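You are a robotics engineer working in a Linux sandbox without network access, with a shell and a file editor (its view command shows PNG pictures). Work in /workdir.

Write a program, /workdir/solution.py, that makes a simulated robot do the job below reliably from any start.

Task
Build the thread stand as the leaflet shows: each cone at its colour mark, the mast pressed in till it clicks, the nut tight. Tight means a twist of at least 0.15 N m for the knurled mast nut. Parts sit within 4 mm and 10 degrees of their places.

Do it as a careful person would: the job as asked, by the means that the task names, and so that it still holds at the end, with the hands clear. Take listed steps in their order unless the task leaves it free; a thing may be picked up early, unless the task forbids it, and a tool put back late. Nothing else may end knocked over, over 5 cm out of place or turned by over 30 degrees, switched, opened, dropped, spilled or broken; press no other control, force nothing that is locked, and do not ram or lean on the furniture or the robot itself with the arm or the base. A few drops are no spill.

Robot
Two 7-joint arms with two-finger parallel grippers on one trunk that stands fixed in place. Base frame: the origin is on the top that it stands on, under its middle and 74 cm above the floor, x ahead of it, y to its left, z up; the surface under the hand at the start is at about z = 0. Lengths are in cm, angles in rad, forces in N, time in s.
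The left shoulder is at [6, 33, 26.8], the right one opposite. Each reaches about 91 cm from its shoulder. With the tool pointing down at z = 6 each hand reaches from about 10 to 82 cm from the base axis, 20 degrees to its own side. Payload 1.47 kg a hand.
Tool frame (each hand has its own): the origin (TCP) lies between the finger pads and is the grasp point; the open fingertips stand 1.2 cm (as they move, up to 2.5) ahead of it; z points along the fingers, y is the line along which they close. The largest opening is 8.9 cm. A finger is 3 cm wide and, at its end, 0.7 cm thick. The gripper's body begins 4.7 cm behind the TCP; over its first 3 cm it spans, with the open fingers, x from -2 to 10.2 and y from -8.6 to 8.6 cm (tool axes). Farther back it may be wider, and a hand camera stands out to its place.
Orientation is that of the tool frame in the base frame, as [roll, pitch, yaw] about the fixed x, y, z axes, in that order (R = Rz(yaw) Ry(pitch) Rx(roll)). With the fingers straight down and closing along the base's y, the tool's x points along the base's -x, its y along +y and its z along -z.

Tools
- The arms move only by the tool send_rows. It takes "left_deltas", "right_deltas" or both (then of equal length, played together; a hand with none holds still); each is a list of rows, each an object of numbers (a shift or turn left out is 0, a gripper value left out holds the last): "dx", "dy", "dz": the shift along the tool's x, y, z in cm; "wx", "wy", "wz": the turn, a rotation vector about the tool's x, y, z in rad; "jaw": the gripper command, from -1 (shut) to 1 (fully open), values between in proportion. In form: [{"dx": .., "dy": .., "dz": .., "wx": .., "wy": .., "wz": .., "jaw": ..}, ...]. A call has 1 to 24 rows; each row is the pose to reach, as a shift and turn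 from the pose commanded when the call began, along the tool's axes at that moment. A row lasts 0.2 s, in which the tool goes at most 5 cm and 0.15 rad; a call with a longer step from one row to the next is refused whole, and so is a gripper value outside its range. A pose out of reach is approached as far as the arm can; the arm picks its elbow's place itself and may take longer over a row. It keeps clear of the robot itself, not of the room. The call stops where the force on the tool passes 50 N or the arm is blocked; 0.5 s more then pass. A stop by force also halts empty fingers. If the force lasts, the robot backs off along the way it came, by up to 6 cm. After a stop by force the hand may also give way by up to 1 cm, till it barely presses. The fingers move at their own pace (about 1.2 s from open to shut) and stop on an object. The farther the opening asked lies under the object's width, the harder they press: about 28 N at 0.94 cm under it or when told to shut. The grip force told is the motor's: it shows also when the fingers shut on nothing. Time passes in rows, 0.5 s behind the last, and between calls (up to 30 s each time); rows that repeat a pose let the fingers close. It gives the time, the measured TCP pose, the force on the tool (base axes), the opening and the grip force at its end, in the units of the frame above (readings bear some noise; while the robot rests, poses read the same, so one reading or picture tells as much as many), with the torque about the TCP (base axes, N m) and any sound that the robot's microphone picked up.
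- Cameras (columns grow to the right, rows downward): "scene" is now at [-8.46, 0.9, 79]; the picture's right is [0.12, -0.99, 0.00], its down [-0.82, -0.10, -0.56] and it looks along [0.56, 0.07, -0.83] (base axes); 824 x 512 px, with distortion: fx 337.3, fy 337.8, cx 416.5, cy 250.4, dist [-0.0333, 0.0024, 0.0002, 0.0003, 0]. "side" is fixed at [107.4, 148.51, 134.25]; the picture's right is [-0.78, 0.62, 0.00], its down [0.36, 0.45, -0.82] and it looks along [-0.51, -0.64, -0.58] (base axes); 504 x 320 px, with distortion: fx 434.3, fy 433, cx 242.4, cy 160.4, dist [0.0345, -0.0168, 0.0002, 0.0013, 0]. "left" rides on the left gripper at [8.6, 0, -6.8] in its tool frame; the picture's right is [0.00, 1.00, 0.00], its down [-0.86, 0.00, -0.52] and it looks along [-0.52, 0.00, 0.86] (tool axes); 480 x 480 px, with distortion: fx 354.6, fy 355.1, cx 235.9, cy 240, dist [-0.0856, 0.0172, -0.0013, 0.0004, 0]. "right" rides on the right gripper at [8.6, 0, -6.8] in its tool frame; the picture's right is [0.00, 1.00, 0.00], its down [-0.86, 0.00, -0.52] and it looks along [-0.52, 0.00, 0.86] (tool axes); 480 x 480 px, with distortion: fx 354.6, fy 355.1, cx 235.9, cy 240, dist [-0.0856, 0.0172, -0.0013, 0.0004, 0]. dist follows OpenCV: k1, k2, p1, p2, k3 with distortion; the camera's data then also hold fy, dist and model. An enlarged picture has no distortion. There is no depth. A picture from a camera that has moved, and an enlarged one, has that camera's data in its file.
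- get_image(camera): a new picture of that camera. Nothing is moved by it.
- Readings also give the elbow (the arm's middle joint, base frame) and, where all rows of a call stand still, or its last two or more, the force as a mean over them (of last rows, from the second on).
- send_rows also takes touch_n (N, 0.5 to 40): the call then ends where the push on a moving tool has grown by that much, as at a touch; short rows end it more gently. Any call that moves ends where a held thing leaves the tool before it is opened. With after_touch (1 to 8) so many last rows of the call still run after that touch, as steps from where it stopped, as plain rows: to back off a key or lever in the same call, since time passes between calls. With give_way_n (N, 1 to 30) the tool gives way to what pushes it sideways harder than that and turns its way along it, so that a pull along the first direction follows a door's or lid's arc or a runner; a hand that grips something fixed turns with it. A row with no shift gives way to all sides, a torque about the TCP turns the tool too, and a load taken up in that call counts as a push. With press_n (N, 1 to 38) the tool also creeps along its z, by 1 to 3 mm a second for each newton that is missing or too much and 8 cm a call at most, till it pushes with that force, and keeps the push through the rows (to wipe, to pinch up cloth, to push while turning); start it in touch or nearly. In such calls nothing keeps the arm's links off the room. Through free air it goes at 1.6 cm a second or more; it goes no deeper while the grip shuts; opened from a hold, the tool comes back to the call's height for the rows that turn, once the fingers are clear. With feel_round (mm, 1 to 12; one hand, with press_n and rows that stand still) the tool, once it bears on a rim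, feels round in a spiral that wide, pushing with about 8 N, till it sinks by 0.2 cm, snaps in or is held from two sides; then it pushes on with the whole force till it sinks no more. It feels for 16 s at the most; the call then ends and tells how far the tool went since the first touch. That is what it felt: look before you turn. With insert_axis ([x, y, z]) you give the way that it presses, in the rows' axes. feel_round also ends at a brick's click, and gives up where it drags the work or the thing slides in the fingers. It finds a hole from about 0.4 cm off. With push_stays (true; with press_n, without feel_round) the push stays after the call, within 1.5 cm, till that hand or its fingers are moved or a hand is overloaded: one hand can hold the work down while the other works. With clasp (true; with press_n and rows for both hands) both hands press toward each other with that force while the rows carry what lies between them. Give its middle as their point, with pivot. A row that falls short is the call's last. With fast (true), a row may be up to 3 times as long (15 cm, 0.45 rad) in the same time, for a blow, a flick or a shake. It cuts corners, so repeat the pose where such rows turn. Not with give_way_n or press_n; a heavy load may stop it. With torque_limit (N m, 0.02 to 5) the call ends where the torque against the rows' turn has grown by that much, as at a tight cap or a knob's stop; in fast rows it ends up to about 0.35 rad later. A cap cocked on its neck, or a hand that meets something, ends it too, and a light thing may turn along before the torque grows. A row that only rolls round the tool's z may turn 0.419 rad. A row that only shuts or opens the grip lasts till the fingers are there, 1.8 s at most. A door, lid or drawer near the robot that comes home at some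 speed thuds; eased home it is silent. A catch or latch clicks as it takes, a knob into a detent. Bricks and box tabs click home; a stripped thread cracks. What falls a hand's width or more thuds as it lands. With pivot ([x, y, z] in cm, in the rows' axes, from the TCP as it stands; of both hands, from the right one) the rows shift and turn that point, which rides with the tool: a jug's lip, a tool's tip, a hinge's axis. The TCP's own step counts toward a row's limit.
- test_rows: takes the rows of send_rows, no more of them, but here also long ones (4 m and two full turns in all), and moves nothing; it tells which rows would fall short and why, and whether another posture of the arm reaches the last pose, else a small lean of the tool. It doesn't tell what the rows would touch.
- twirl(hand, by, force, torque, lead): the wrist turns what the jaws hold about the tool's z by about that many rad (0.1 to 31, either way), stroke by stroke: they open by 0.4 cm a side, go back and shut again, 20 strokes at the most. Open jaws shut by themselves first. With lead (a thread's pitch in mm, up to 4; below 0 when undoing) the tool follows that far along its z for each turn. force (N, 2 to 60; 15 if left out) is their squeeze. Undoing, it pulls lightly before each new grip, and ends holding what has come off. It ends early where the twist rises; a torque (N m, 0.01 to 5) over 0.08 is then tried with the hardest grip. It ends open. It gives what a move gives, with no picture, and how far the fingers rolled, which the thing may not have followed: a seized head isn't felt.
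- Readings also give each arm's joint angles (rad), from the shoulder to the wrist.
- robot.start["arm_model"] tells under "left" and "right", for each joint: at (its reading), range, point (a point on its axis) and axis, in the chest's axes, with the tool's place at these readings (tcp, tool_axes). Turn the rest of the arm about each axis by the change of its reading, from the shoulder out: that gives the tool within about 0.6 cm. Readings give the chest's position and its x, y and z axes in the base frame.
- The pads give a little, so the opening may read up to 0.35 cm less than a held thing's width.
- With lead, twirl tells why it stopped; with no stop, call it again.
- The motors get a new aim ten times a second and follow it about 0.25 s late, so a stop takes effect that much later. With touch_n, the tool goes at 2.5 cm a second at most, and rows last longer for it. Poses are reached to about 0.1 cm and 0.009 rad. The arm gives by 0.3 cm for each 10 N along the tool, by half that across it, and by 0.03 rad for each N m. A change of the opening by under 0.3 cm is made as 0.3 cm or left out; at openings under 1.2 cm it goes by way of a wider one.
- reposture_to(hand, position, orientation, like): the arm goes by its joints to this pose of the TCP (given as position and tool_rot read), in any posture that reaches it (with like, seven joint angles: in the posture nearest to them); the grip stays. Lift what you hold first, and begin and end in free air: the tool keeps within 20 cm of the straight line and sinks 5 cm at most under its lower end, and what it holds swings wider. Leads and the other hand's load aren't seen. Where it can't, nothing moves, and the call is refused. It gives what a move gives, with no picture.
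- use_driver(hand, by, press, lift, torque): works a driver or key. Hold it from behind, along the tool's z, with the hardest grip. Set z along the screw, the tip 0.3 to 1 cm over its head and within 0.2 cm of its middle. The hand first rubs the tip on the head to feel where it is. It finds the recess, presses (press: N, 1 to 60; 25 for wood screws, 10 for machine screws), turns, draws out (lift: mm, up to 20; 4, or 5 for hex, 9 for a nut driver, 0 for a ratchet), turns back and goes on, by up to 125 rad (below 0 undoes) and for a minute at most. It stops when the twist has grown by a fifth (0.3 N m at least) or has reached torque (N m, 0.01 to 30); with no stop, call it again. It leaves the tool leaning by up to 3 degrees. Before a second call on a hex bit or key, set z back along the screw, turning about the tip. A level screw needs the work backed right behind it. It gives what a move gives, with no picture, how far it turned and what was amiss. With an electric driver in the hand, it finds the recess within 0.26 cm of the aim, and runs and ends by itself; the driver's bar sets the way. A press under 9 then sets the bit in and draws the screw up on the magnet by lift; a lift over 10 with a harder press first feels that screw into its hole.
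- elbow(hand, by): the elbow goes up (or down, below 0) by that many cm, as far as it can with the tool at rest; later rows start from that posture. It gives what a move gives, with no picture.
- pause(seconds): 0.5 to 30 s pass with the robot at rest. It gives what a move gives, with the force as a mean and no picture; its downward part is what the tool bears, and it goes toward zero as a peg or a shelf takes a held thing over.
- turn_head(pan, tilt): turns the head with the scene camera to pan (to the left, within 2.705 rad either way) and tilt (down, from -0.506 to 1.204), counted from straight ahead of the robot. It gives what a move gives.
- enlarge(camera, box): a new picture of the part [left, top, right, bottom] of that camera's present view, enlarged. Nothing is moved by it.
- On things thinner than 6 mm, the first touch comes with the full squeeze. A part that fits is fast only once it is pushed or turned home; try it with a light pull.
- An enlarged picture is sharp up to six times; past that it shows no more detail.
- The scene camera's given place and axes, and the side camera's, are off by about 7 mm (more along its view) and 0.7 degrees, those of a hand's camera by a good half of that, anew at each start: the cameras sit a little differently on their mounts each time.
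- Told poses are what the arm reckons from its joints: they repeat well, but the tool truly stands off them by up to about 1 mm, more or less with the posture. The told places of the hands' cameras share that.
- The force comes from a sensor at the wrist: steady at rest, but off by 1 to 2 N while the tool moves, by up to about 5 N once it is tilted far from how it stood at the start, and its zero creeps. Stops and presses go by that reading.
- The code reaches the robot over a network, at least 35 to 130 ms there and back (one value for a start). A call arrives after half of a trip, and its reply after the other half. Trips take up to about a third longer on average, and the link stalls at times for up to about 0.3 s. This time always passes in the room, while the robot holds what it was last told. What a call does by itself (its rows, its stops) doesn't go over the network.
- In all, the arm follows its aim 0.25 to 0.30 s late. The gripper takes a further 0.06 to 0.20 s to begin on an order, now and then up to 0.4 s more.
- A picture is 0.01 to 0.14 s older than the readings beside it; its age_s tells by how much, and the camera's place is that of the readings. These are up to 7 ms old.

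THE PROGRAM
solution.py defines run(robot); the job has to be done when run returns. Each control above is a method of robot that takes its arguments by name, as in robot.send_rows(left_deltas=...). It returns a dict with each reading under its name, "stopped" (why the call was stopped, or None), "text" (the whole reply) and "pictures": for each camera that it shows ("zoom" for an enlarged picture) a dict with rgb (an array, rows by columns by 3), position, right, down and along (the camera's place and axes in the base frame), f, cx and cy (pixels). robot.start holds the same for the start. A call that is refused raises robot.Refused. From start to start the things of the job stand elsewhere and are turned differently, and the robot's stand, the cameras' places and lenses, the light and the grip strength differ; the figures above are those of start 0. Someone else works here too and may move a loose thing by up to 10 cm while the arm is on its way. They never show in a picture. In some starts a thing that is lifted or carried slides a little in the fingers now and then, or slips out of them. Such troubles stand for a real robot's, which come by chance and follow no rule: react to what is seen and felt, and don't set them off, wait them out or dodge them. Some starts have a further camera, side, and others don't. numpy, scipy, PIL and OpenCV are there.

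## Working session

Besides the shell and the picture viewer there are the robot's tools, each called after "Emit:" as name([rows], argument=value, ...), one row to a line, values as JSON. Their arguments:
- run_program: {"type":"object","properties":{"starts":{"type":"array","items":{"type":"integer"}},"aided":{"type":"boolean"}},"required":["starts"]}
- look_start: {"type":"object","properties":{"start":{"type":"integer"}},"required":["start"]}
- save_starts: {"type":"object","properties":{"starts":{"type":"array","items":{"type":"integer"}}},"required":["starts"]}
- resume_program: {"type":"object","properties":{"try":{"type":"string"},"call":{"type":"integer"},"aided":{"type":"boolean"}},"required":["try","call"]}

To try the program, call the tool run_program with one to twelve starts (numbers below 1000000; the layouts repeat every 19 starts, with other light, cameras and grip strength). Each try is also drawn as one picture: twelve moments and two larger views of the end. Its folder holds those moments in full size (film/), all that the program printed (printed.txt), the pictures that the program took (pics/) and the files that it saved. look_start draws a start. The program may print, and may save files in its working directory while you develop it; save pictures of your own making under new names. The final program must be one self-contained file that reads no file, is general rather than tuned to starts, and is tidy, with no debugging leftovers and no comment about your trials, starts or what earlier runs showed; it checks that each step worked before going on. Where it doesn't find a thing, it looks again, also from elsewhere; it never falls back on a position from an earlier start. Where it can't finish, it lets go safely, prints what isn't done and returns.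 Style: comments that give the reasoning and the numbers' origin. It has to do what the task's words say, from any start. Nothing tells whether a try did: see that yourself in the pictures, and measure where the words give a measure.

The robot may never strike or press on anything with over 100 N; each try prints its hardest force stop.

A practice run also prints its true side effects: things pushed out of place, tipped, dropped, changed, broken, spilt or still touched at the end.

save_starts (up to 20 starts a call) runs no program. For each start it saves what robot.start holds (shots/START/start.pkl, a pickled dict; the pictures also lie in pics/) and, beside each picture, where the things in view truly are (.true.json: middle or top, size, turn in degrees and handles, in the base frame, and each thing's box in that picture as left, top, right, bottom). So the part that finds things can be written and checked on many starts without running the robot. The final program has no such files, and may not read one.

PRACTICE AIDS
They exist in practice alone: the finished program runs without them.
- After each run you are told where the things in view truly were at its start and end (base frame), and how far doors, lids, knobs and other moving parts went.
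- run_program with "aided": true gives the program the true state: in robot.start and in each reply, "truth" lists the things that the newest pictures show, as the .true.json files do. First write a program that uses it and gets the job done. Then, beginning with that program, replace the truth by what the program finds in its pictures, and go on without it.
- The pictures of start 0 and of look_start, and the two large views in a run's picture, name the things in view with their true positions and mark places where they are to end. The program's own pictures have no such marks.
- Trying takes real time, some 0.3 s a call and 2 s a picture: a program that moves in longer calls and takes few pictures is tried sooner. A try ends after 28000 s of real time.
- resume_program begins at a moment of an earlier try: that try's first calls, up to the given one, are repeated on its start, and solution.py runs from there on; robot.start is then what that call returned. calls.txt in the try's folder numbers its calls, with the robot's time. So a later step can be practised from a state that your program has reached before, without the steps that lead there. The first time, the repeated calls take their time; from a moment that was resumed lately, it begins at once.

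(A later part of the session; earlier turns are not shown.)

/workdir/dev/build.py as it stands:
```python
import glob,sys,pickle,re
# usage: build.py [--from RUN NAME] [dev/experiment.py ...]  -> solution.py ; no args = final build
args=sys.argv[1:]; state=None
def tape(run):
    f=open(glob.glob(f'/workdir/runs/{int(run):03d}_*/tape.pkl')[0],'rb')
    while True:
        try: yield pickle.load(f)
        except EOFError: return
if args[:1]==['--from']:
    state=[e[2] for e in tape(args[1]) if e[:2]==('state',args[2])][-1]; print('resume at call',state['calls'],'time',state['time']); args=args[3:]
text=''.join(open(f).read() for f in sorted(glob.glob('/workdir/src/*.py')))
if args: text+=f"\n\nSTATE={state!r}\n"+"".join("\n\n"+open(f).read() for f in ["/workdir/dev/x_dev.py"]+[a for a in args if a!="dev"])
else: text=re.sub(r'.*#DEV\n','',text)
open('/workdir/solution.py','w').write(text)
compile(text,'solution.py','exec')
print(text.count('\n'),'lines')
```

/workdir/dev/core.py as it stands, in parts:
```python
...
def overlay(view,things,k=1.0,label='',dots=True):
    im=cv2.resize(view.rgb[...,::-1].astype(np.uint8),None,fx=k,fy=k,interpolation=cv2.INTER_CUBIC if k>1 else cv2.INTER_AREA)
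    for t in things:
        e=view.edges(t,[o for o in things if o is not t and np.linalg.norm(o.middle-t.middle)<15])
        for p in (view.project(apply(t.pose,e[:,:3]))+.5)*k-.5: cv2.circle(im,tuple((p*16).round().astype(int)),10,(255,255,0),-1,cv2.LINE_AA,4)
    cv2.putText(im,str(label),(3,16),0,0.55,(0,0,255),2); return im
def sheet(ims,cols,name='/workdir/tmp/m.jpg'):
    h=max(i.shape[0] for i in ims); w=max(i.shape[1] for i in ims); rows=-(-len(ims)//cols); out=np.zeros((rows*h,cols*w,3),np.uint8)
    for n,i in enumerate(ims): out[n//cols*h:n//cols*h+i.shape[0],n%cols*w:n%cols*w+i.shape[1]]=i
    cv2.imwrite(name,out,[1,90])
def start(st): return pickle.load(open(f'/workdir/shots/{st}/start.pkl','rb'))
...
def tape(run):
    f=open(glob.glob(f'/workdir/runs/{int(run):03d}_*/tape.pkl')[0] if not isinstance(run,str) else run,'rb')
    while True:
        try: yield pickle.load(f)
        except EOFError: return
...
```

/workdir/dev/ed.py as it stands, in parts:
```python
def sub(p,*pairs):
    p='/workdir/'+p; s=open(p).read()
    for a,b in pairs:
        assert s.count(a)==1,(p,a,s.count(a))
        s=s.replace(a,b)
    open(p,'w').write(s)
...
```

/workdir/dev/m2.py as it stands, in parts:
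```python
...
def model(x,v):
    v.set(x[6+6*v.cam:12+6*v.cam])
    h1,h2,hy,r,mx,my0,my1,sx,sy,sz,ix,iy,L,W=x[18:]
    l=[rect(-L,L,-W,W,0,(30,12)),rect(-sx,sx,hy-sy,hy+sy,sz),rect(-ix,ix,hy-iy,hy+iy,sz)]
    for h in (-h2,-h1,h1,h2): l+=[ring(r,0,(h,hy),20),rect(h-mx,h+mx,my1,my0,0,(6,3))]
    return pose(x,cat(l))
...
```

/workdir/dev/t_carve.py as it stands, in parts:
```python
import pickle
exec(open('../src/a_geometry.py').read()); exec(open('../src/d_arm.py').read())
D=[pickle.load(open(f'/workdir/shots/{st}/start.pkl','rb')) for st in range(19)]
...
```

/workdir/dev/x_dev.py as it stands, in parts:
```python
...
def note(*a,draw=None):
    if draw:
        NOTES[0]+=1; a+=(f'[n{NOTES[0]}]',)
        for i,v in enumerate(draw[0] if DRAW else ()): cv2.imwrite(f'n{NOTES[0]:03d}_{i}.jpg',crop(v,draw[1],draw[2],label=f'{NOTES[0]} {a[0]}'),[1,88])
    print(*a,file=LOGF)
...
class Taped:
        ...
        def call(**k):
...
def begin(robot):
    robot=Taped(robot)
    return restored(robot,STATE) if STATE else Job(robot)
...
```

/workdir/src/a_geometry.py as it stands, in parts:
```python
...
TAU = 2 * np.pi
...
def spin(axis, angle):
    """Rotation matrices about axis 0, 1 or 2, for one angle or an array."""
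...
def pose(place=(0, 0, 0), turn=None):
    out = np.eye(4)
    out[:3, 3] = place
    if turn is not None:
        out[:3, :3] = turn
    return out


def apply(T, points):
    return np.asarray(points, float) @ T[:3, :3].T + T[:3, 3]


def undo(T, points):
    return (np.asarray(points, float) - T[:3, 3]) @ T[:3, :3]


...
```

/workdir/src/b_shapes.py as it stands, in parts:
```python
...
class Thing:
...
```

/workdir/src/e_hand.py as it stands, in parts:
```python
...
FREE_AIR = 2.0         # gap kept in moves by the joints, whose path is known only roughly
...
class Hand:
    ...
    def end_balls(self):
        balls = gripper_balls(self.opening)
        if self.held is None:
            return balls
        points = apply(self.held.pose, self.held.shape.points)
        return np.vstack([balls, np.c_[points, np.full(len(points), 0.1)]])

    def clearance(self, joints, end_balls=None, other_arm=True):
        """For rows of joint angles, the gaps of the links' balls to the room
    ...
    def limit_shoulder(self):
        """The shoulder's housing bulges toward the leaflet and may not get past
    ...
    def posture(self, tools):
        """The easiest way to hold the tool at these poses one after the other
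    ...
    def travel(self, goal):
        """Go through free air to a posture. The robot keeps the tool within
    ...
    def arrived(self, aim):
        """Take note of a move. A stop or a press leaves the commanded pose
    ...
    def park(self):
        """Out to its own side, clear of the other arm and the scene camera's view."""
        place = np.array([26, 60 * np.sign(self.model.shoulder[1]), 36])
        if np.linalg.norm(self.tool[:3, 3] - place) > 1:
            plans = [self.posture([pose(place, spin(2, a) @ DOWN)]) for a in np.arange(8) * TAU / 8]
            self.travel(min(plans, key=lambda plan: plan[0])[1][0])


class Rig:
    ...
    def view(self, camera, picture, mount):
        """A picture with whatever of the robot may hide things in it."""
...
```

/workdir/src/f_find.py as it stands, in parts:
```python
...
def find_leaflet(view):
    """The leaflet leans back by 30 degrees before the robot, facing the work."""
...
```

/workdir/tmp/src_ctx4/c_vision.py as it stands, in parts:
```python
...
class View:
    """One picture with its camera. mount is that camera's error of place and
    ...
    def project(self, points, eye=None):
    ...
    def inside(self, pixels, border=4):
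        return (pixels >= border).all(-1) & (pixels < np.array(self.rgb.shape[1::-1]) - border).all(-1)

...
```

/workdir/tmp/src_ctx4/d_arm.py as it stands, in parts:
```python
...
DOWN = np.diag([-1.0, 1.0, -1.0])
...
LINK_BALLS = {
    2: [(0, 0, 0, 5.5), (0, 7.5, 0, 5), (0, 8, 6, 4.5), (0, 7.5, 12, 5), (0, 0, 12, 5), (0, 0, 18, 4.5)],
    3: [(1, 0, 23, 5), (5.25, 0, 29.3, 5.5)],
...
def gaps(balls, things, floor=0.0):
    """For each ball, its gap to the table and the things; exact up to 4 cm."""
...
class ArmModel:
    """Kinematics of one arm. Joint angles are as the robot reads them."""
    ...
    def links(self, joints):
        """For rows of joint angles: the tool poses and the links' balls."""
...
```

```bash
cd /workdir; grep -n -A8 "miss mm \[-0.53" runs/017_*/log.txt | cut -c1-330;  grep -n -A8 "miss mm \[-0.41  0.03" runs/017_*/log.txt | cut -c1-330; grep -n -A8 "miss mm \[ 0.33 -0.45" runs/017_*/log.txt | cut -c1-330; grep -A32 "checkpoint 18p1" runs/017_*/log.txt | cut -c1-250
```

```text
74:   miss mm [-0.53 -0.57] [-0.53 -0.57]
75-   #142 243.9s r send_ 11 [-0.01  0.    1.01] {'touch_n': 3} p [55.81 -1.74 10.18] F [-0.4  0.4  0. ] w 1.0 27.9 stopped in row 10 (right hand): TOUCH
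76-   lowered to 1.82 for 0.81 [-0.4  0.4  0. ]
77-   #143 246.6s r send_ 4 [0. 0. 0.] {'press_n': 6, 'feel_round': 4} p [55.93 -1.7   9.16] F [-0.7  0.6  1. ] w 1.0 28.2 stopped in row 4 (right hand): it sank and bears again, or is held from two sides; the commanded pose is now the measured one the right tool went since the first touch: [0.06, 0.03, -0.99]
78-   aim reset [ 0.93 -0.36 10.21] [-4.54 -4.04  0.02]
79-   felt to 0.80 [-0.7  0.6  1. ]
80-   #144 247.6s r send_ 1 [0. 0. 0.]  p [55.94 -1.7   9.16] F [-0.7  0.6  0.8] w 1.96 0.1 
81-   #145 249.1s r send_ 5 [ 0.01  0.01 -2.  ]  p [55.92 -1.7  11.19] F [-0.2  0.7  0.1] w 1.96 0.0 
82-   #146 251.1s r send_ 7 [ 0.04  0.03 -9.73]  p [55.89 -1.71 20.92] F [-0.4  0.7  0.7] w 1.96 0.0 
99:   miss mm [-0.41  0.03] [-0.41  0.03]
100-   #168 284.3s r send_ 10 [-0.01 -0.    0.95] {'touch_n': 3} p [61.09  1.73 10.16] F [-0.4  0.2  0.6] w 1.0 28.0 stopped in row 10 (right hand): TOUCH
101-   lowered to 1.82 for 0.81 [-0.4  0.2  0.6]
102-   #169 302.3s r send_ 4 [0. 0. 0.] {'press_n': 6, 'feel_round': 4} p [61.14  1.8   9.06] F [-3.5 -2.6  6.9] w 1.0 28.5  the right tool went since the first touch: [0.02, 0.06, -0.08]
103-   aim reset [ 0.25 -0.96 11.  ] [-5.53 -4.27  6.97]
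104-   felt to 0.72 [-3.5 -2.6  6.9]
105-   #170 303.7s r send_ 1 [0. 0. 0.]  p [61.14  1.79  9.05] F [-0.4  0.3  0.3] w 1.96 0.1 
106-   #171 305.3s r send_ 5 [ 0.01  0.01 -2.  ]  p [61.09  1.91 10.75] F [-0.3  0.7  0.4] w 1.96 0.2 
107-   aim reset [-0.45 -1.14  3.09] [8.18 1.99 2.  ]
51:   miss mm [ 0.33 -0.45] [ 0.33 -0.45]
52-   #116 204.8s r send_ 10 [-0.01 -0.    0.91] {'touch_n': 3} p [47.83 -6.86  9.81] F [-0.2  0.6  0.1] w 1.0 27.6 
53-   #117 207.8s r send_ 13 [-0.01 -0.    0.98] {'touch_n': 3} p [47.85 -6.86  9.18] F [-0.3  0.1  0.8] w 1.0 28.4 stopped in row 12 (right hand): TOUCH
54-   lowered to 0.84 for 0.79 [-0.3  0.1  0.8]
55-   #118 208.8s r send_ 1 [0. 0. 0.]  p [47.85 -6.86  9.17] F [-0.2  0.2  0.3] w 1.96 0.0 
56-   #119 210.4s r send_ 5 [ 0.01  0.   -2.  ]  p [47.79 -6.91 11.18] F [-0.5  0.4  0.2] w 1.96 0.2 
57-   #120 212.4s r send_ 7 [ 0.05  0.01 -9.67]  p [47.91 -6.86 20.85] F [-0.1  0.5  0.2] w 1.96 0.1 
58-height pin [ 0.03  0.01 -0.03] sup 0.82 0.82 [n11]
59-== checkpoint 3f1 call 122 t 213.6 cpu 48 real 241
== checkpoint 18p1 call 535 t 969.2 cpu 125 real 1134
   #536 970.6s r send_ 1 [0. 0. 0.]  p [51.79 -4.37 28.05] F [ 0.6 -0.1  1.2] w 3.0 0.0  hardest press of base, trunk or arm so far: 35 N
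spot mast [51.9  -4.3  10.17] [ 0.04  0.04 -0.  ] sup 0.77 0.87 [n65]
   #540 973.7s r send_ 1 [ 0.06 -0.01  0.  ]  p [51.89 -4.3  26.79] F [ 0.4 -0.2  1.4] w 3.0 0.0  hardest press of base, trunk or arm so far: 35 N
   #541 979.1s r send_ 24 [-0.   -0.02 11.71] {'touch_n': 5} p [51.92 -4.3  15.09] F [0.5 0.2 1.3] w 3.0 0.0  hardest press of base, trunk or arm so far: 35 N
   #542 980.5s r send_ 1 [0. 0. 0.]  p [51.92 -4.3  15.06] F [0.4 0.3 1.3] w 1.0 28.0  hardest press of base, trunk or arm so far: 35 N
grip 1.0 for 1.0 off [ 0.21 -0.09 -0.35]
   #544 982.4s r send_ 1 [-0.   -0.    0.12]  p [51.94 -4.29 15.06] F [-0.1  0.   3.3] w 1.0 28.3  hardest press of base, trunk or arm so far: 35 N
   #545 983.2s r send_ 1 [-0.01 -0.    0.12]  p [51.94 -4.29 15.06] F [-0.5 -0.2  5.3] w 1.0 27.7  hardest press of base, trunk or arm so far: 35 N
   aim reset [ 0.41  0.24 -2.05] [ 0.13 -5.25  3.23]
   #546 984.0s r send_ 1 [-0.01 -0.    0.12]  p [51.96 -4.28 15.06] F [-1.1 -0.6  7. ] w 1.0 28.1  hardest press of base, trunk or arm so far: 35 N
   #547 984.8s r send_ 1 [-0.02 -0.    0.12]  p [51.93 -4.26 15.05] F [-0.8 -0.9  8.3] w 1.0 27.9  hardest press of base, trunk or arm so far: 35 N
   aim reset [ 0.39 -0.26 -2.3 ] [-1.99 -0.01  2.  ]
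   #548 985.6s r send_ 1 [-0.02  0.    0.12]  p [51.91 -4.29 15.05] F [-0.5 -0.3  9.5] w 1.0 28.1  hardest press of base, trunk or arm so far: 35 N
   #549 986.4s r send_ 1 [-0.01 -0.    0.12]  p [51.94 -4.26 15.04] F [-1.1 -0.5 12.4] w 1.0 28.2  hardest press of base, trunk or arm so far: 35 N
   aim reset [ 0.39  0.04 -2.3 ] [-0.01  4.01 -1.99]
   #550 987.2s r send_ 1 [-0.02 -0.    0.12]  p [51.98 -4.25 15.04] F [-1.4 -0.6 13.7] w 1.0 27.9  hardest press of base, trunk or arm so far: 35 N
   #551 988.0s r send_ 1 [-0.02 -0.    0.12]  p [51.99 -4.22 15.03] F [-0.7 -0.8 14.9] w 1.0 28.2  hardest press of base, trunk or arm so far: 35 N
   aim reset [ 1.07  0.02 -2.3 ] [-0.    2.99  2.01]
   #552 988.8s r send_ 1 [-0.02  0.    0.12]  p [51.99 -4.24 15.02] F [-0.8 -0.4 16.3] w 1.0 27.8  hardest press of base, trunk or arm so far: 35 N
   #553 989.6s r send_ 1 [-0.02 -0.    0.12]  p [52.02 -4.23 14.98] F [-1.  -0.3 17.4] w 1.0 28.4  hardest press of base, trunk or arm so far: 35 N
   aim reset [ 0.54  0.25 -1.9 ] [ 2.01  3.01 -1.99]
   #554 990.4s r send_ 1 [-0.02 -0.    0.12]  p [52.1  -4.18 15.01] F [-1.1 -0.3 18.8] w 1.0 27.7  hardest press of base, trunk or arm so far: 35 N
   aim reset [ 1.12  0.07 -1.49] [0. 2. 0.]
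   #555 991.2s r send_ 1 [-0.02 -0.01  0.12]  p [52.1  -4.16 15.01] F [-1.7 -1.  20.5] w 1.0 27.9  hardest press of base, trunk or arm so far: 35 N
   #556 992.0s r send_ 1 [-0.03 -0.    0.12]  p [52.1  -4.17 15.01] F [-1.8 -0.4 21.7] w 1.0 27.7  hardest press of base, trunk or arm so far: 35 N
   aim reset [ 0.54 -0.01 -2.4 ] [-0.02  4.    2.01]
   #557 992.8s r send_ 1 [-0.03 -0.01  0.12]  p [51.93 -4.29 14.85] F [-7.  -4.7 25.6] w 1.0 27.7  heard: snap hardest press of base, trunk or arm so far: 35 N
   aim reset [-1.82  0.15  0.38] [-0. -2. -0.]
   #558 995.4s r send_ 10 [ 0.2   0.03 -1.43]  p [51.92 -4.3  14.85] F [0.5 0.4 1.8] w 1.0 27.6  hardest press of base, trunk or arm so far: 35 N
   aim reset [-2.17 -0.25 14.27] [ 0.02  0.   -2.  ]
pressed [-7.4 -4.9 24.3] 'snap' True
   #559 996.6s r send_ 1 [0. 0. 0.]  p [51.85 -4.38 14.86] F [0.7 0.5 1.3] w 2.0 0.1  hardest press of base, trunk or arm so far: 35 N
```

```bash
cd /workdir; cat > dev/t_ref.py <<'E'
import sys; sys.path.insert(0,'/workdir/dev')
from core import *
last=None;prev=None;n=0
for i,e in enumerate(tape(int(sys.argv[1]))):
    if e[0]=='state': name=e[1]; continue
    if isinstance(e[2],str): continue
    n+=1
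    h=[l for l in e[2].get('text','').split('\n') if 'hardest' in l]
    if h!=prev and h:
        print(name,n,e[0],{k:(np.round(v,2) if not isinstance(v,str) and k[-6:]!='deltas' else str(v)[:200]) for k,v in e[1].items()}); print(e[2]['text']); print('before',last['left_joint angles'],last['right_joint angles'],last['left_position'],last['right_position'])
    if h: prev=h
    if 'left_joint angles' in e[2]: last=e[2]
E
OMP_NUM_THREADS=1 python3 dev/t_ref.py 17; grep -c hardest runs/*/log.txt; cat runs/017_*/calls.txt | sed -n 1,5p; ls runs/017_*/ | grep -v "^n[0-9]"
```

```text
17f4 500 send_rows {'left_deltas': "[{'dx': -0.0631984430507537, 'dy': -0.0019086463740309184, 'dz': 0.04312232045355639, 'wx': -0.000135311154152896, 'wy': 9.003626673452945e-05, 'wz': -0.00039333708453345744}, {'dx': -0.12639688610150", 'touch_n': np.float64(2.5)}
time_s: 910.7
left_position: [52.63, -35.58, 14.56]
left_tool_rot: [-3.136, -1.047, -1.576]
left_wrist_force: [0.3, -0.1, -0.2]
left_torque: [-0.05, -0.04, 0.02]
left_gripper_width: 1.8
left_grip_force: 24.1
left_joint angles: [0.726, 1.051, 0.314, 1.054, 1.066, 0.468, -1.642]
left_elbow: [25.8, 13.3, 37.01]
right_position: [25.97, -59.95, 35.99]
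right_tool_rot: [3.138, 0.002, 1.569]
right_wrist_force: [0.1, 0.1, 1.2]
right_torque: [-0.03, 0.02, -0.01]
right_gripper_width: 3.36
right_grip_force: 0.1
right_joint angles: [0.244, -0.782, -0.745, 2.082, -0.501, 1.672, -1.962]
right_elbow: [-10.5, -40.81, 50.3]
left joints allow a turn about the tool's z of: [2.443, -4.712]
the left upper arm leant on something, up to 35 N
chest position: [-0.01, 0.01, 26.81]
chest axes: [[1.0, 0.0, 0.0002], [0.0, 1.0, 0.0003], [-0.0002, -0.0003, 1.0]]
head pan, tilt: [-0.124, 0.963]
hardest press of base, trunk or arm so far: 35 N
before [0.726, 1.03, 0.309, 1.072, 1.065, 0.468, -1.635] [0.244, -0.782, -0.745, 2.082, -0.501, 1.672, -1.962] [52.47, -35.48, 15.3] [25.97, -59.95, 35.99]
runs/007_start0/log.txt:0
runs/007_start9/log.txt:0
runs/008_start1/log.txt:0
runs/008_start10/log.txt:0
runs/008_start2/log.txt:0
runs/008_start3/log.txt:0
runs/008_start4/log.txt:0
runs/008_start5/log.txt:0
runs/008_start6/log.txt:0
runs/008_start7/log.txt:0
runs/008_start8/log.txt:0
runs/009_start11/log.txt:0
runs/009_start12/log.txt:0
runs/009_start13/log.txt:0
runs/009_start14/log.txt:0
runs/009_start15/log.txt:0
runs/009_start16/log.txt:0
runs/009_start17/log.txt:0
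runs/009_start18/log.txt:0
runs/010_start0/log.txt:0
runs/011_start0/log.txt:0
runs/012_start0/log.txt:17809
runs/013_start0/log.txt:0
runs/014_start0/log.txt:0
runs/015_start0/log.txt:0
runs/016_start0/log.txt:0
runs/017_start25/log.txt:79
1 3.1 s reposture_to
2 4.5 s reposture_to
3 5.8 s reposture_to
4 6.9 s pause
5 7.0 s enlarge
calls.txt
film
film.png
log.txt
pics
printed.txt
solution.py
tape.pkl
```

```bash
cd /workdir; cat > dev/t_ref.py <<'E'
import sys; sys.path.insert(0,'/workdir/dev')
from core import *
T=list(tape(17))
S=[e[2] for e in T if e[:2]==('state','17f4')][0]
things=[Thing(k,np.array(p)) for k,p in S['things']]
L=things[0]; print(L.kind,L.pose,apply(L.pose,L.shape.hull))
m=ArmModel(T[0][2],'left'); mr=ArmModel(T[0][2],'right')
n=0
for e in T:
    if e[0]=='state' or isinstance(e[2],str): continue
    n+=1
    if 'left_joint angles' not in e[2]: continue
    for nm,mm in (('left',m),('right',mr)):
        q=e[2][nm+'_joint angles']; b=mm.links(q)[1][0]; g=gaps(b,[L],-np.inf); 
        if g.min()<3 and e[0] in('send_rows','reposture_to') and (nm+'_deltas' in e[1] or e[1].get('hand')==nm): print(n,nm,e[0],q,g.argmin(),'%.2f'%g.min(),b[g.argmin()], 'leant' in e[2]['text'])
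print([t for t in T[0][2]['truth'] if 'leaf' in str(t) or 'stand' in str(t)])
E
OMP_NUM_THREADS=1 python3 dev/t_ref.py 17; grep -n "leaflet" -A6 src/b_shapes.py; grep -m3 -B3 "leant" runs/012_*/log.txt | cut -c1-300; ls runs/017_*/film
```

```text
leaflet [[-0.04 -0.86 -0.51 26.79]
 [ 1.   -0.04 -0.02 -0.48]
 [ 0.   -0.51  0.86  0.3 ]
 [ 0.    0.    0.    1.  ]] [[ 27.83 -21.45   0.4 ]
 [ 12.83 -22.07  26.03]
 [ 27.48 -21.47   0.2 ]
 [ 12.48 -22.09  25.82]
 [ 26.1   20.51   0.4 ]
 [ 11.1   19.89  26.03]
 [ 25.75  20.5    0.2 ]
 [ 10.75  19.88  25.82]]
498 left send_rows [0.731, 1.012, 0.295, 1.072, 1.056, 0.48, -1.609] 3 2.62 [ 8.56 20.64 33.17  5.  ] True
499 left send_rows [0.726, 1.03, 0.309, 1.072, 1.065, 0.468, -1.635] 3 2.39 [ 8.7  20.58 32.99  5.  ] True
500 left send_rows [0.726, 1.051, 0.314, 1.054, 1.066, 0.468, -1.642] 3 2.15 [ 8.8  20.5  32.77  5.  ] True
501 left send_rows [0.724, 1.052, 0.314, 1.052, 1.066, 0.471, -1.641] 3 2.13 [ 8.83 20.5  32.76  5.  ] True
502 left send_rows [0.728, 1.021, 0.302, 1.061, 1.047, 0.485, -1.599] 3 2.50 [ 8.64 20.61 33.08  5.  ] True
[{'name': 'thread stand base', 'centre': [52.1, -4.7, 1.8], 'size': [29.0, 9.0, 3.5], 'yaw': 33.0, 'tilt': 0, 'foot_top_z': [0.0, 3.5]}]
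149:    "leaflet": Shape(boxes=[Box((42, 0.4, 29.7), (0, 0, 14.85))]),
150-}
151-
152-
153-class Thing:
154-    def __init__(self, kind, place, shape=None):
155-        self.kind, self.pose, self.shape = kind, place, shape or SHAPES[kind]
   #501 797.5s l send_ 24 [-5.52 -4.08 -2.14]  p [43.41 23.06 18.93] F [ 0.9  0.1 -0.4] w 3.72 24.4 
   #502 802.9s l send_ 24 [-5.48 -4.03 -2.33]  p [37.33 26.81 19.91] F [ 1.   0.1 -0.5] w 3.72 25.2 
   #503 808.4s l send_ 24 [-5.44 -3.97 -2.51]  p [31.32 30.58 20.84] F [ 1.   0.2 -0.2] w 3.72 24.4 
   #504 810.3s l send_ 24 [-5.4  -3.91 -2.69]  p [29.87 31.11 20.75] F [ 1.2  0.3 -0.4] w 3.72 24.5 stopped in row 7 (left hand): the arm was blocked (forearm on something outside); the commanded pose is now the measured one the left forearm leant on something, up to 53 N hardest press of base, trun
   aim reset [-2.38  1.15  3.05] [ 16.24 -12.78   9.48]
   miss mm [-951.07  582.63    0.  ]
   #505 813.5s l send_ 24 [-46.62 -34.23 -13.94]  p [14.71 40.42 20.66] F [ 1.   0.2 -0.4] w 3.72 24.5  left hand out of reach, approached as far as the arm can: row 8 (row 8: the arm would meet the robot's body; short by 2.0 cm and 0.0 rad) the left upper arm leant on something, up to 6 N hardest p
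00_0s.png
01_39s.png
02_74s.png
03_142s.png
04_199s.png
05_279s.png
06_401s.png
07_556s.png
08_776s.png
09_908s.png
10_1065s.png
11_1264s.png
```

View /workdir/runs/017_start25/film/09_908s.png

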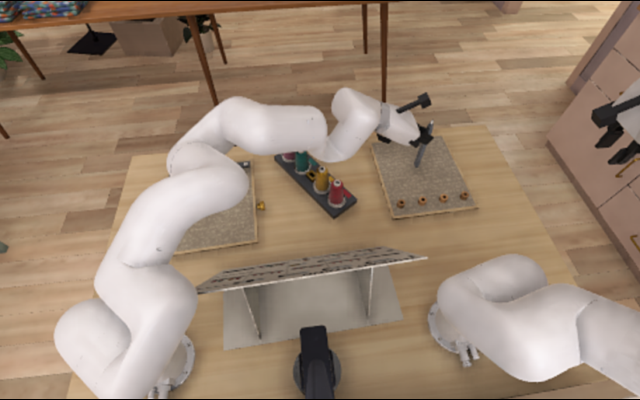

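```bash
cd /workdir; grep "^   #49[4-9]\|^   #50[0-4]" runs/017_*/log.txt | cut -c1-300; python3 -c "
from PIL import Image
im=Image.open('start0/pics/000_side.png'); print(im.size); im.resize((1512,960),Image.LANCZOS).save('tmp/m.jpg') if im.mode=='RGB' else im.convert('RGB').resize((1512,960)).save('tmp/m.jpg')"
```

```text
   #497 906.3s l send_ 24 [-8.24 -0.    4.76] {'touch_n': 4} p [ 52.55 -35.5   16.42] F [ 0.2 -0.9 -1.2] w 1.8 23.4  the left upper arm leant on something, up to 18 N
   #498 907.5s l send_ 3 [-1.03 -0.    0.59] {'touch_n': 4} p [ 52.47 -35.48  15.3 ] F [ 0.1 -0.7 -1.2] w 1.8 24.2  the left upper arm leant on something, up to 29 N
   #499 910.7s l send_ 13 [-0.82 -0.02  0.56] {'touch_n': 2.5} p [ 52.63 -35.58  14.56] F [ 0.3 -0.1 -0.2] w 1.8 24.1  the left upper arm leant on something, up to 35 N hardest press of base, trunk or arm so far: 35 N
   #500 911.9s l send_ 1 [0. 0. 0.]  p [ 52.63 -35.56  14.51] F [ 0.1 -0.3 -0.5] w 2.84 0.1  the left upper arm leant on something, up to 35 N hardest press of base, trunk or arm so far: 35 N
   #501 913.5s l send_ 5 [ 1.73 -0.01 -1.  ]  p [ 52.61 -35.55  16.31] F [ 0.1 -0.3 -0.7] w 2.84 0.1  the left upper arm leant on something, up to 35 N hardest press of base, trunk or arm so far: 35 N
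   #502 916.3s l send_ 7 [ 8.22  0.05 -4.75]  p [ 52.54 -35.59  25.54] F [ 0.4 -0.7 -0.8] w 2.84 0.1  the left upper arm leant on something, up to 14 N hardest press of base, trunk or arm so far: 35 N
(504, 320)
```

View /workdir/tmp/m.jpg

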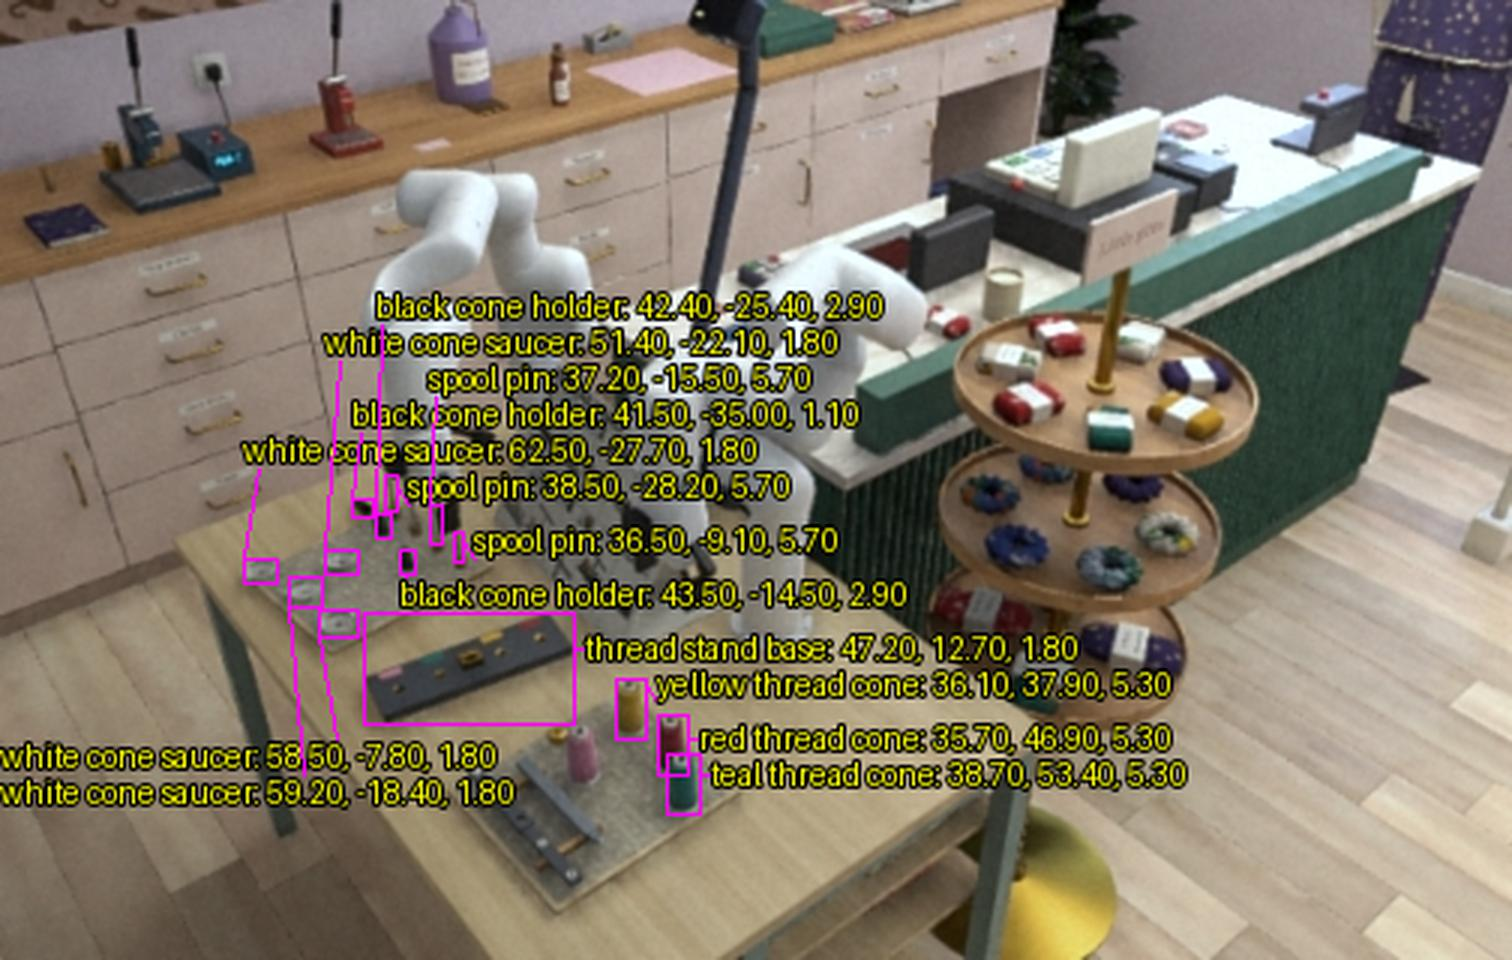

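```bash
cd /workdir; cat src/c_vision.py | sed -n 1,110p; grep -n "def find_leaflet" -A16 src/f_find.py
```

```text
# ---------------------------------------------------------------------------
# Pictures: projecting the shapes, scoring a guess, and fitting it to edges.
# ---------------------------------------------------------------------------

# Ranges of log(red / green), log(blue / green) and log(green), each less the
# bare table's, which takes out a camera's colour cast and brightness. They
# hold nineteen in twenty of the values measured on the parts.
COLOURS = {
    "white": ((-0.14, -0.08), (0.17, 0.26), (-0.15, 0.6)),
    "grey": ((-0.22, -0.10), (0.21, 0.40), (-0.75, 0.1)),
    "steel": ((-0.16, -0.07), (0.15, 0.32), (-0.6, 0.7)),
    "slate": ((-0.18, -0.04), (0.15, 0.35), (-1.25, -0.5)),
    "black": ((-0.16, -0.03), (0.12, 0.32), (-2.5, -0.95)),
    "wood": ((-0.025, 0.04), (-0.07, 0.04), (-0.6, 0.3)),
    "felt": ((-0.09, -0.035), (0.06, 0.16), (-0.5, 0.1)),
    "brown": ((0.08, 0.17), (-0.14, 0.0), (-0.75, -0.1)),
    "brass": ((-0.08, 0.22), (-0.9, -0.2), (-1.7, 0.6)),
    "red": ((0.40, 1.2), (0.15, 0.5), (-1.7, -0.3)),
    "yellow": ((0.03, 0.2), (-1.1, -0.26), (-0.85, 0.3)),
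    "teal": ((-1.3, -0.33), (0.1, 0.32), (-1.2, 0.1)),
    "pink": ((0.12, 0.34), (0.27, 0.52), (-0.9, 0.25)),
}
TABLE = ((24.0, 69.0), (-73.0, 73.0))       # the part of the top that lies before the leaflet


def table_grid(step):
    return np.stack(np.meshgrid(*(np.arange(*span, step) for span in TABLE), 0), -1).reshape(-1, 3)


def sample(image, pixels):
    """Bilinear values of an image at an array of (column, row) places."""
    flat = pixels.reshape(-1, 2).astype(np.float32)
    padded = np.resize(flat, (-(-len(flat) // 1024), 1024, 2))
    values = cv2.remap(image, padded, None, cv2.INTER_LINEAR, borderMode=cv2.BORDER_REPLICATE)
    return values.reshape((-1,) + image.shape[2:])[:len(flat)].reshape(pixels.shape[:-1] + image.shape[2:])


class View:
    """One picture with its camera. mount is that camera's error of place and
    turn; the array is shared, so a better calibration mends earlier views."""

    def __init__(self, picture, mount, blockers=(), balls=None):
        self.rgb = np.asarray(picture["rgb"], np.float32)
        u, _, vt = np.linalg.svd(np.array([picture["right"], picture["down"], picture["along"]], float).T)
        self.told = pose(picture["position"], u @ vt)
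        self.focal = np.array([picture["f"], picture.get("fy", picture["f"])], float)
        # cx and cy count from a pixel's corner, OpenCV from its middle.
        self.centre = np.array([picture["cx"], picture["cy"]], float) - 0.5
        self.dist = np.array(picture.get("dist", np.zeros(5)), float)
        self.mount, self.blockers, self.balls = mount, list(blockers), balls
        self.fields, self.tints, self.liked = {}, None, (None, None)

    @property
    def eye(self):
        return self.told @ twist(self.mount)

    def project(self, points, eye=None):
        p = undo(self.eye if eye is None else eye, points)
        xy = p[..., :2] / np.maximum(p[..., 2:], 1e-3)
        if self.dist.any():
            k1, k2, p1, p2, k3 = self.dist
            x, y = xy[..., 0], xy[..., 1]
            r = np.minimum(x * x + y * y, 2.5)
            gain = 1 + r * (k1 + r * (k2 + r * k3))
            xy = np.stack([x * gain + 2 * p1 * x * y + p2 * (r + 2 * x * x),
                           y * gain + 2 * p2 * x * y + p1 * (r + 2 * y * y)], -1)
        return xy * self.focal + self.centre

    def ground(self, pixels, height):
        """Where the rays through these pixels meet the level at that height."""
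        K = np.array([[self.focal[0], 0, self.centre[0]], [0, self.focal[1], self.centre[1]], [0, 0, 1]])
        xy = cv2.undistortPoints(np.array(pixels, float).reshape(-1, 1, 2), K, self.dist).reshape(-1, 2)
        eye = self.eye
        rays = np.c_[xy, np.ones(len(xy))] @ eye[:3, :3].T
        return eye[:3, 3] + rays * ((height - eye[2, 3]) / np.minimum(rays[:, 2], -1e-3))[:, None]

    def scale(self, point):
        """Pixels for each cm at this point."""
        return self.focal[0] / max(undo(self.eye, point)[2], 1.0)

    def inside(self, pixels, border=4):
        return (pixels >= border).all(-1) & (pixels < np.array(self.rgb.shape[1::-1]) - border).all(-1)

    def shows(self, points, others=()):
        """Which points lie in the picture, clear of the robot and of others."""
        eye = self.eye[:3, 3]
        seen = self.inside(self.project(points))
        for thing in (*self.blockers, *others):
            seen[seen] = ~thing.shape.hides(undo(thing.pose, points[seen]), undo(thing.pose, eye), 0.06)
        if self.balls is not None and seen.any():
            rays, to_balls = unit(points[seen] - eye), self.balls[:, :3] - eye
            along = rays @ to_balls.T
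            crossed = (to_balls ** 2).sum(1) - along ** 2 < self.balls[:, 3] ** 2
            nearer = along < np.linalg.norm(points[seen] - eye, axis=1)[:, None]
            seen[seen] = ~(crossed & nearer & (along > 0)).any(1)
        return seen

    def edges(self, thing, others=()):
        """The thing's edge points that this picture can show, in its frame."""
        edges = thing.shape.edges(undo(thing.pose, self.eye[:3, 3]))
        return edges[self.shows(apply(thing.pose, edges[:, :3]), others)]

    def outline(self, place, edges):
        """Pixels of edge points, and the unit normals of the edges there."""
        at = self.project(apply(place, edges[:, :3]))
        way = unit(self.project(apply(place, edges[:, :3] + 0.01 * edges[:, 3:])) - at)
        return at, np.c_[-way[:, 1], way[:, 0]]

165:def find_leaflet(view):
166-    """The leaflet leans back by 30 degrees before the robot, facing the work."""
167-    guesses = [slide(Thing("leaflet", pose((27, 0, 0.3), spin(2, np.pi / 2 + yaw) @ spin(0, -0.53))), view, 9)
168-               for yaw in np.arange(-0.24, 0.25, 0.02)]
169-    best = refine(max(guesses, key=lambda guess: support(guess, [view])[0]), [view], [1, 1, 0, 0, 0, 0.03],
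170-                  reaches=(0.6, 0.4, 0.3))
171-    return best if support(best, [view])[0] > 0.3 else None
172-
173-
174-def find_board(views, side):
175-    """The board on the left (side 1) or right (-1). Its frame barely shows
176-    against the table, so it is found by the rim of its felt, in a plan of the
177-    table drawn from the pictures."""
178-    cell = 0.2
179-    places = np.stack(np.meshgrid(np.arange(*TABLE[0], cell), side * np.arange(-8, TABLE[1][1], cell), BOARD_TOP), -1)
180-    flat, felt, count = places.reshape(-1, 3), 0, 1e-3
181-    for view in views:
```

```bash
cd /workdir; cat > dev/t_leaf.py <<'E'
import sys; sys.path.insert(0,'/workdir/dev')
from core import *
T=list(tape(17))
S=[e[2] for e in T if e[:2]==('state','17f4')][0]
things=[Thing(k,np.array(p)) for k,p in S['things']]
L=things[0]; M={'left':np.array(S['hands'][0]['mount']),'right':np.array(S['hands'][1]['mount']),'scene':np.array(S['scene']),'side':np.zeros(6)}
ims=[]
for e in T:
    if e[0] in('start','get_image'):
        for c,p in e[2]['pictures'].items():
            p=dict(p,rgb=cv2.imdecode(np.frombuffer(p['rgb'],np.uint8),1)); v=View(p,M[c])
            h=apply(L.pose,L.shape.hull); ins=v.inside(v.project(h))&(undo(v.eye,h)[:,2]>3)
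            if ins[[1,5]].any():
                im=overlay(v,[L],k=640/v.rgb.shape[1] if c!='scene' else 1,label=c); ims.append(im); print(c,ins)
sheet(ims[:6],2)
E
OMP_NUM_THREADS=1 python3 dev/t_leaf.py
```

```text
scene [ True  True  True  True  True  True  True  True]
side [ True  True  True  True  True  True  True  True]
```

View /workdir/tmp/m.jpg

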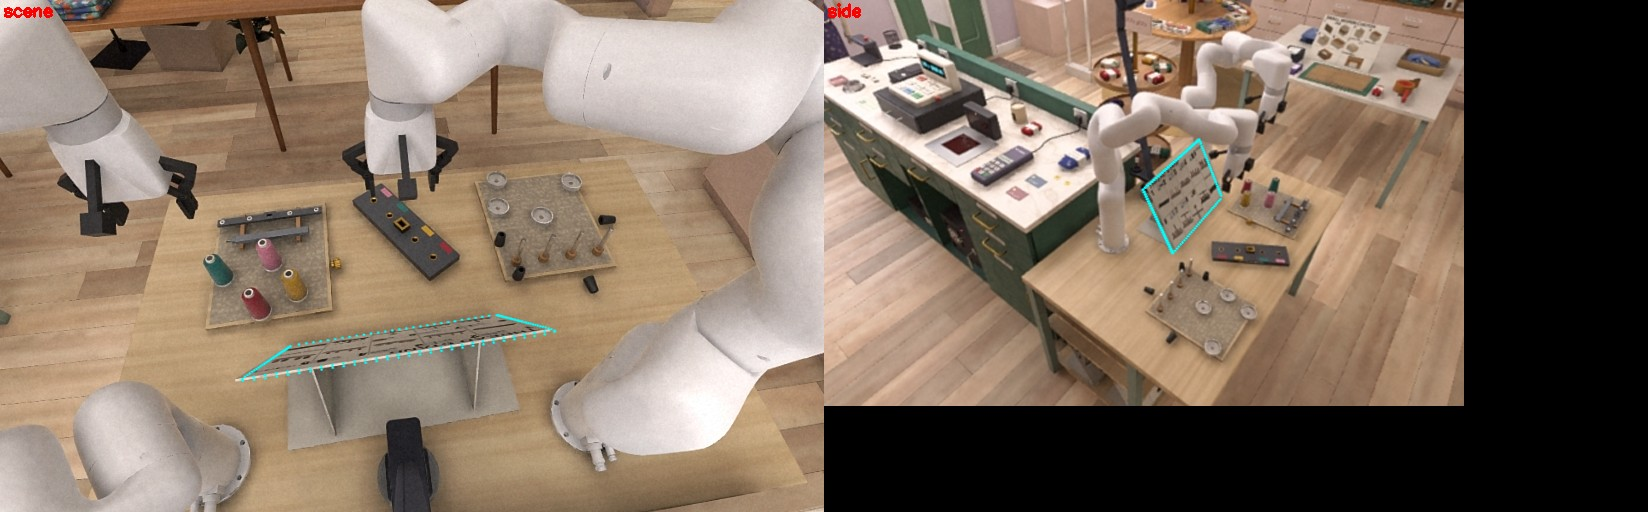

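```bash
cd /workdir; cat dev/ed.py
python3 - <<'E'
exec(open('/workdir/dev/ed.py').read())
sub('src/d_arm.py',("""    2: [(0, 0, 0, 5.5), (0, 7.5, 0, 5), (0, 8, 6, 4.5), (0, 7.5, 12, 5), (0, 0, 12, 5), (0, 0, 18, 4.5)],""",
"""    2: [(0, 0, 0, 5.5), (0, 7.5, 0, 5), (1, 7, 6, 5.8), (1.5, 6.5, 12, 6.2), (1.5, 0, 12, 6), (1, 0, 18, 5.5)],"""))
E
cat > dev/x_e20.py <<'E'
def run(robot):
    job=begin(robot); rig=job.rig
    first = rig.view("scene", rig.robot.start["pictures"]["scene"], rig.scene_mount)
    rig.things=[find_leaflet(first)]
    for h in rig.hands: h.limit_shoulder(); h.park()
    L,R=rig.hands
    def go(h,q,like=True):
        q=np.array(q,float); tool=h.model.links(q)[0][0]; a=h.joints
        try:
            rig.call("reposture_to", hand=h.name, position=tool[:3, 3].tolist(),orientation=Rotation.from_matrix(tool[:3, :3]).as_euler("xyz").tolist(),**(dict(like=q.tolist()) if like else {}))
            h.arrived(tool); note('ok',a,'->',q,h.joints,tool[:3,3]); return True
        except Trouble as t: note('NO',a,'->',q,tool[:3,3],t); return False
    A=np.array([0.412, -0.283, -0.506, 2.162, -0.84, 0.529, 0.576]); B=np.array([0.55,0.19,-0.21,2.25,-1.19,-0.63,0.79])
    L.travel(A)
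    if not go(L,B):
        for s in (.2,.4,.6,.8,1): go(L,A+s*(B-A))
    note('--- random')
    dice=np.random.default_rng(1)
    for h in (L,R):
        sg=np.sign(h.model.shoulder[1])
        for i in range(70):
            place=np.array([dice.uniform(38,66),sg*dice.uniform(-15,50),dice.uniform(19,30)])
            tool=pose(place,spin(2,dice.uniform(0,TAU))@spin(1,dice.choice([-1.3,-1.05,-.8,.8,1.05,1.3]))@DOWN)
            c,ch=h.posture([tool])
            if not c<4 or h.clearance(ch,h.end_balls()).min()<FREE_AIR: continue
            a=h.joints
            try: h.travel(ch[0]); note('ok',h.name,a,ch[0],'%.1f'%c,'dev %.2f'%abs(h.joints-ch[0]).max())
            except Trouble as t: note('NO',h.name,h.joints,ch[0],t)
        h.park()
E
python3 dev/build.py dev dev/x_e20.py
```

```text
def sub(p,*pairs):
    p='/workdir/'+p; s=open(p).read()
    for a,b in pairs:
        assert s.count(a)==1,(p,a,s.count(a))
        s=s.replace(a,b)
    open(p,'w').write(s)
def redo(p,name,text):
    """replace the top-level def or method `name` by text"""
    import re
    p='/workdir/'+p; s=open(p).read()
    m=re.search(r'^( *)def '+name+r'\(.*?(?=\n+(?:\1[^\s\)]|[^\s\)])|\n*\Z)',s,re.S|re.M); assert m,name
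    open(p,'w').write(s[:m.start()]+text.strip('\n')+s[m.end():])
2226 lines
```

Emit:
run_program(starts=[25])

```text
start 25: the program ran to its end; ended at 470 s after 183 calls; force stops 0; side effects: none; picture: runs/018_start25/film.png
truly, at the start (base frame, cm): thread stand base middle [52.1, -4.7, 1.8], turned 33.0 degrees; spool pin middle [39.9, -47.6, 5.7], turned 91.0 degrees; white cone saucer middle [61.3, -48.8, 1.8], turned 163.0 degrees; black cone holder middle [45.1, -26.1, 2.9], turned 120.0 degrees; red thread cone middle [34.0, 27.0, 5.3], turned -169.0 degrees; spool pin middle [39.7, -41.2, 5.7], turned 91.0 degrees; white cone saucer middle [51.2, -37.9, 1.8], turned 174.0 degrees; black cone holder middle [35.8, -28.0, 2.9], turned 98.0 degrees; yellow thread cone middle [37.4, 19.5, 5.3], turned 87.0 degrees; spool pin middle [39.5, -34.8, 5.7], turned 91.0 degrees; white cone saucer middle [64.3, -29.9, 1.8], turned 14.0 degrees; black cone holder middle [48.9, -53.9, 1.1], turned -179.0 degrees; teal thread cone middle [43.0, 35.7, 5.3], turned 93.0 degrees; spool pin middle [39.4, -28.4, 5.7], turned 91.0 degrees; white cone saucer middle [55.3, -28.1, 1.8], turned 140.0 degrees; black cone holder middle [31.9, -43.5, 1.1], turned -77.0 degrees
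truly, at the end (base frame, cm): thread stand base middle [52.1, -4.7, 1.8], turned 33.0 degrees; spool pin middle [39.9, -47.6, 5.7], turned 91.0 degrees; white cone saucer middle [61.3, -48.8, 1.8], turned 163.0 degrees; black cone holder middle [45.1, -26.1, 2.9], turned 120.0 degrees; red thread cone middle [34.0, 27.0, 5.3], turned -169.0 degrees; spool pin middle [39.7, -41.2, 5.7], turned 91.0 degrees; white cone saucer middle [51.2, -37.9, 1.8], turned 174.0 degrees; black cone holder middle [35.8, -28.0, 2.9], turned 98.0 degrees; yellow thread cone middle [37.4, 19.5, 5.3], turned 87.0 degrees; spool pin middle [39.5, -34.8, 5.7], turned 91.0 degrees; white cone saucer middle [64.3, -29.9, 1.8], turned 14.0 degrees; black cone holder middle [48.9, -53.9, 1.1], turned -179.0 degrees; teal thread cone middle [43.0, 35.7, 5.3], turned 93.0 degrees; spool pin middle [39.4, -28.4, 5.7], turned 91.0 degrees; white cone saucer middle [55.3, -28.1, 1.8], turned 140.0 degrees; black cone holder middle [31.9, -43.5, 1.1], turned -77.0 degrees
```

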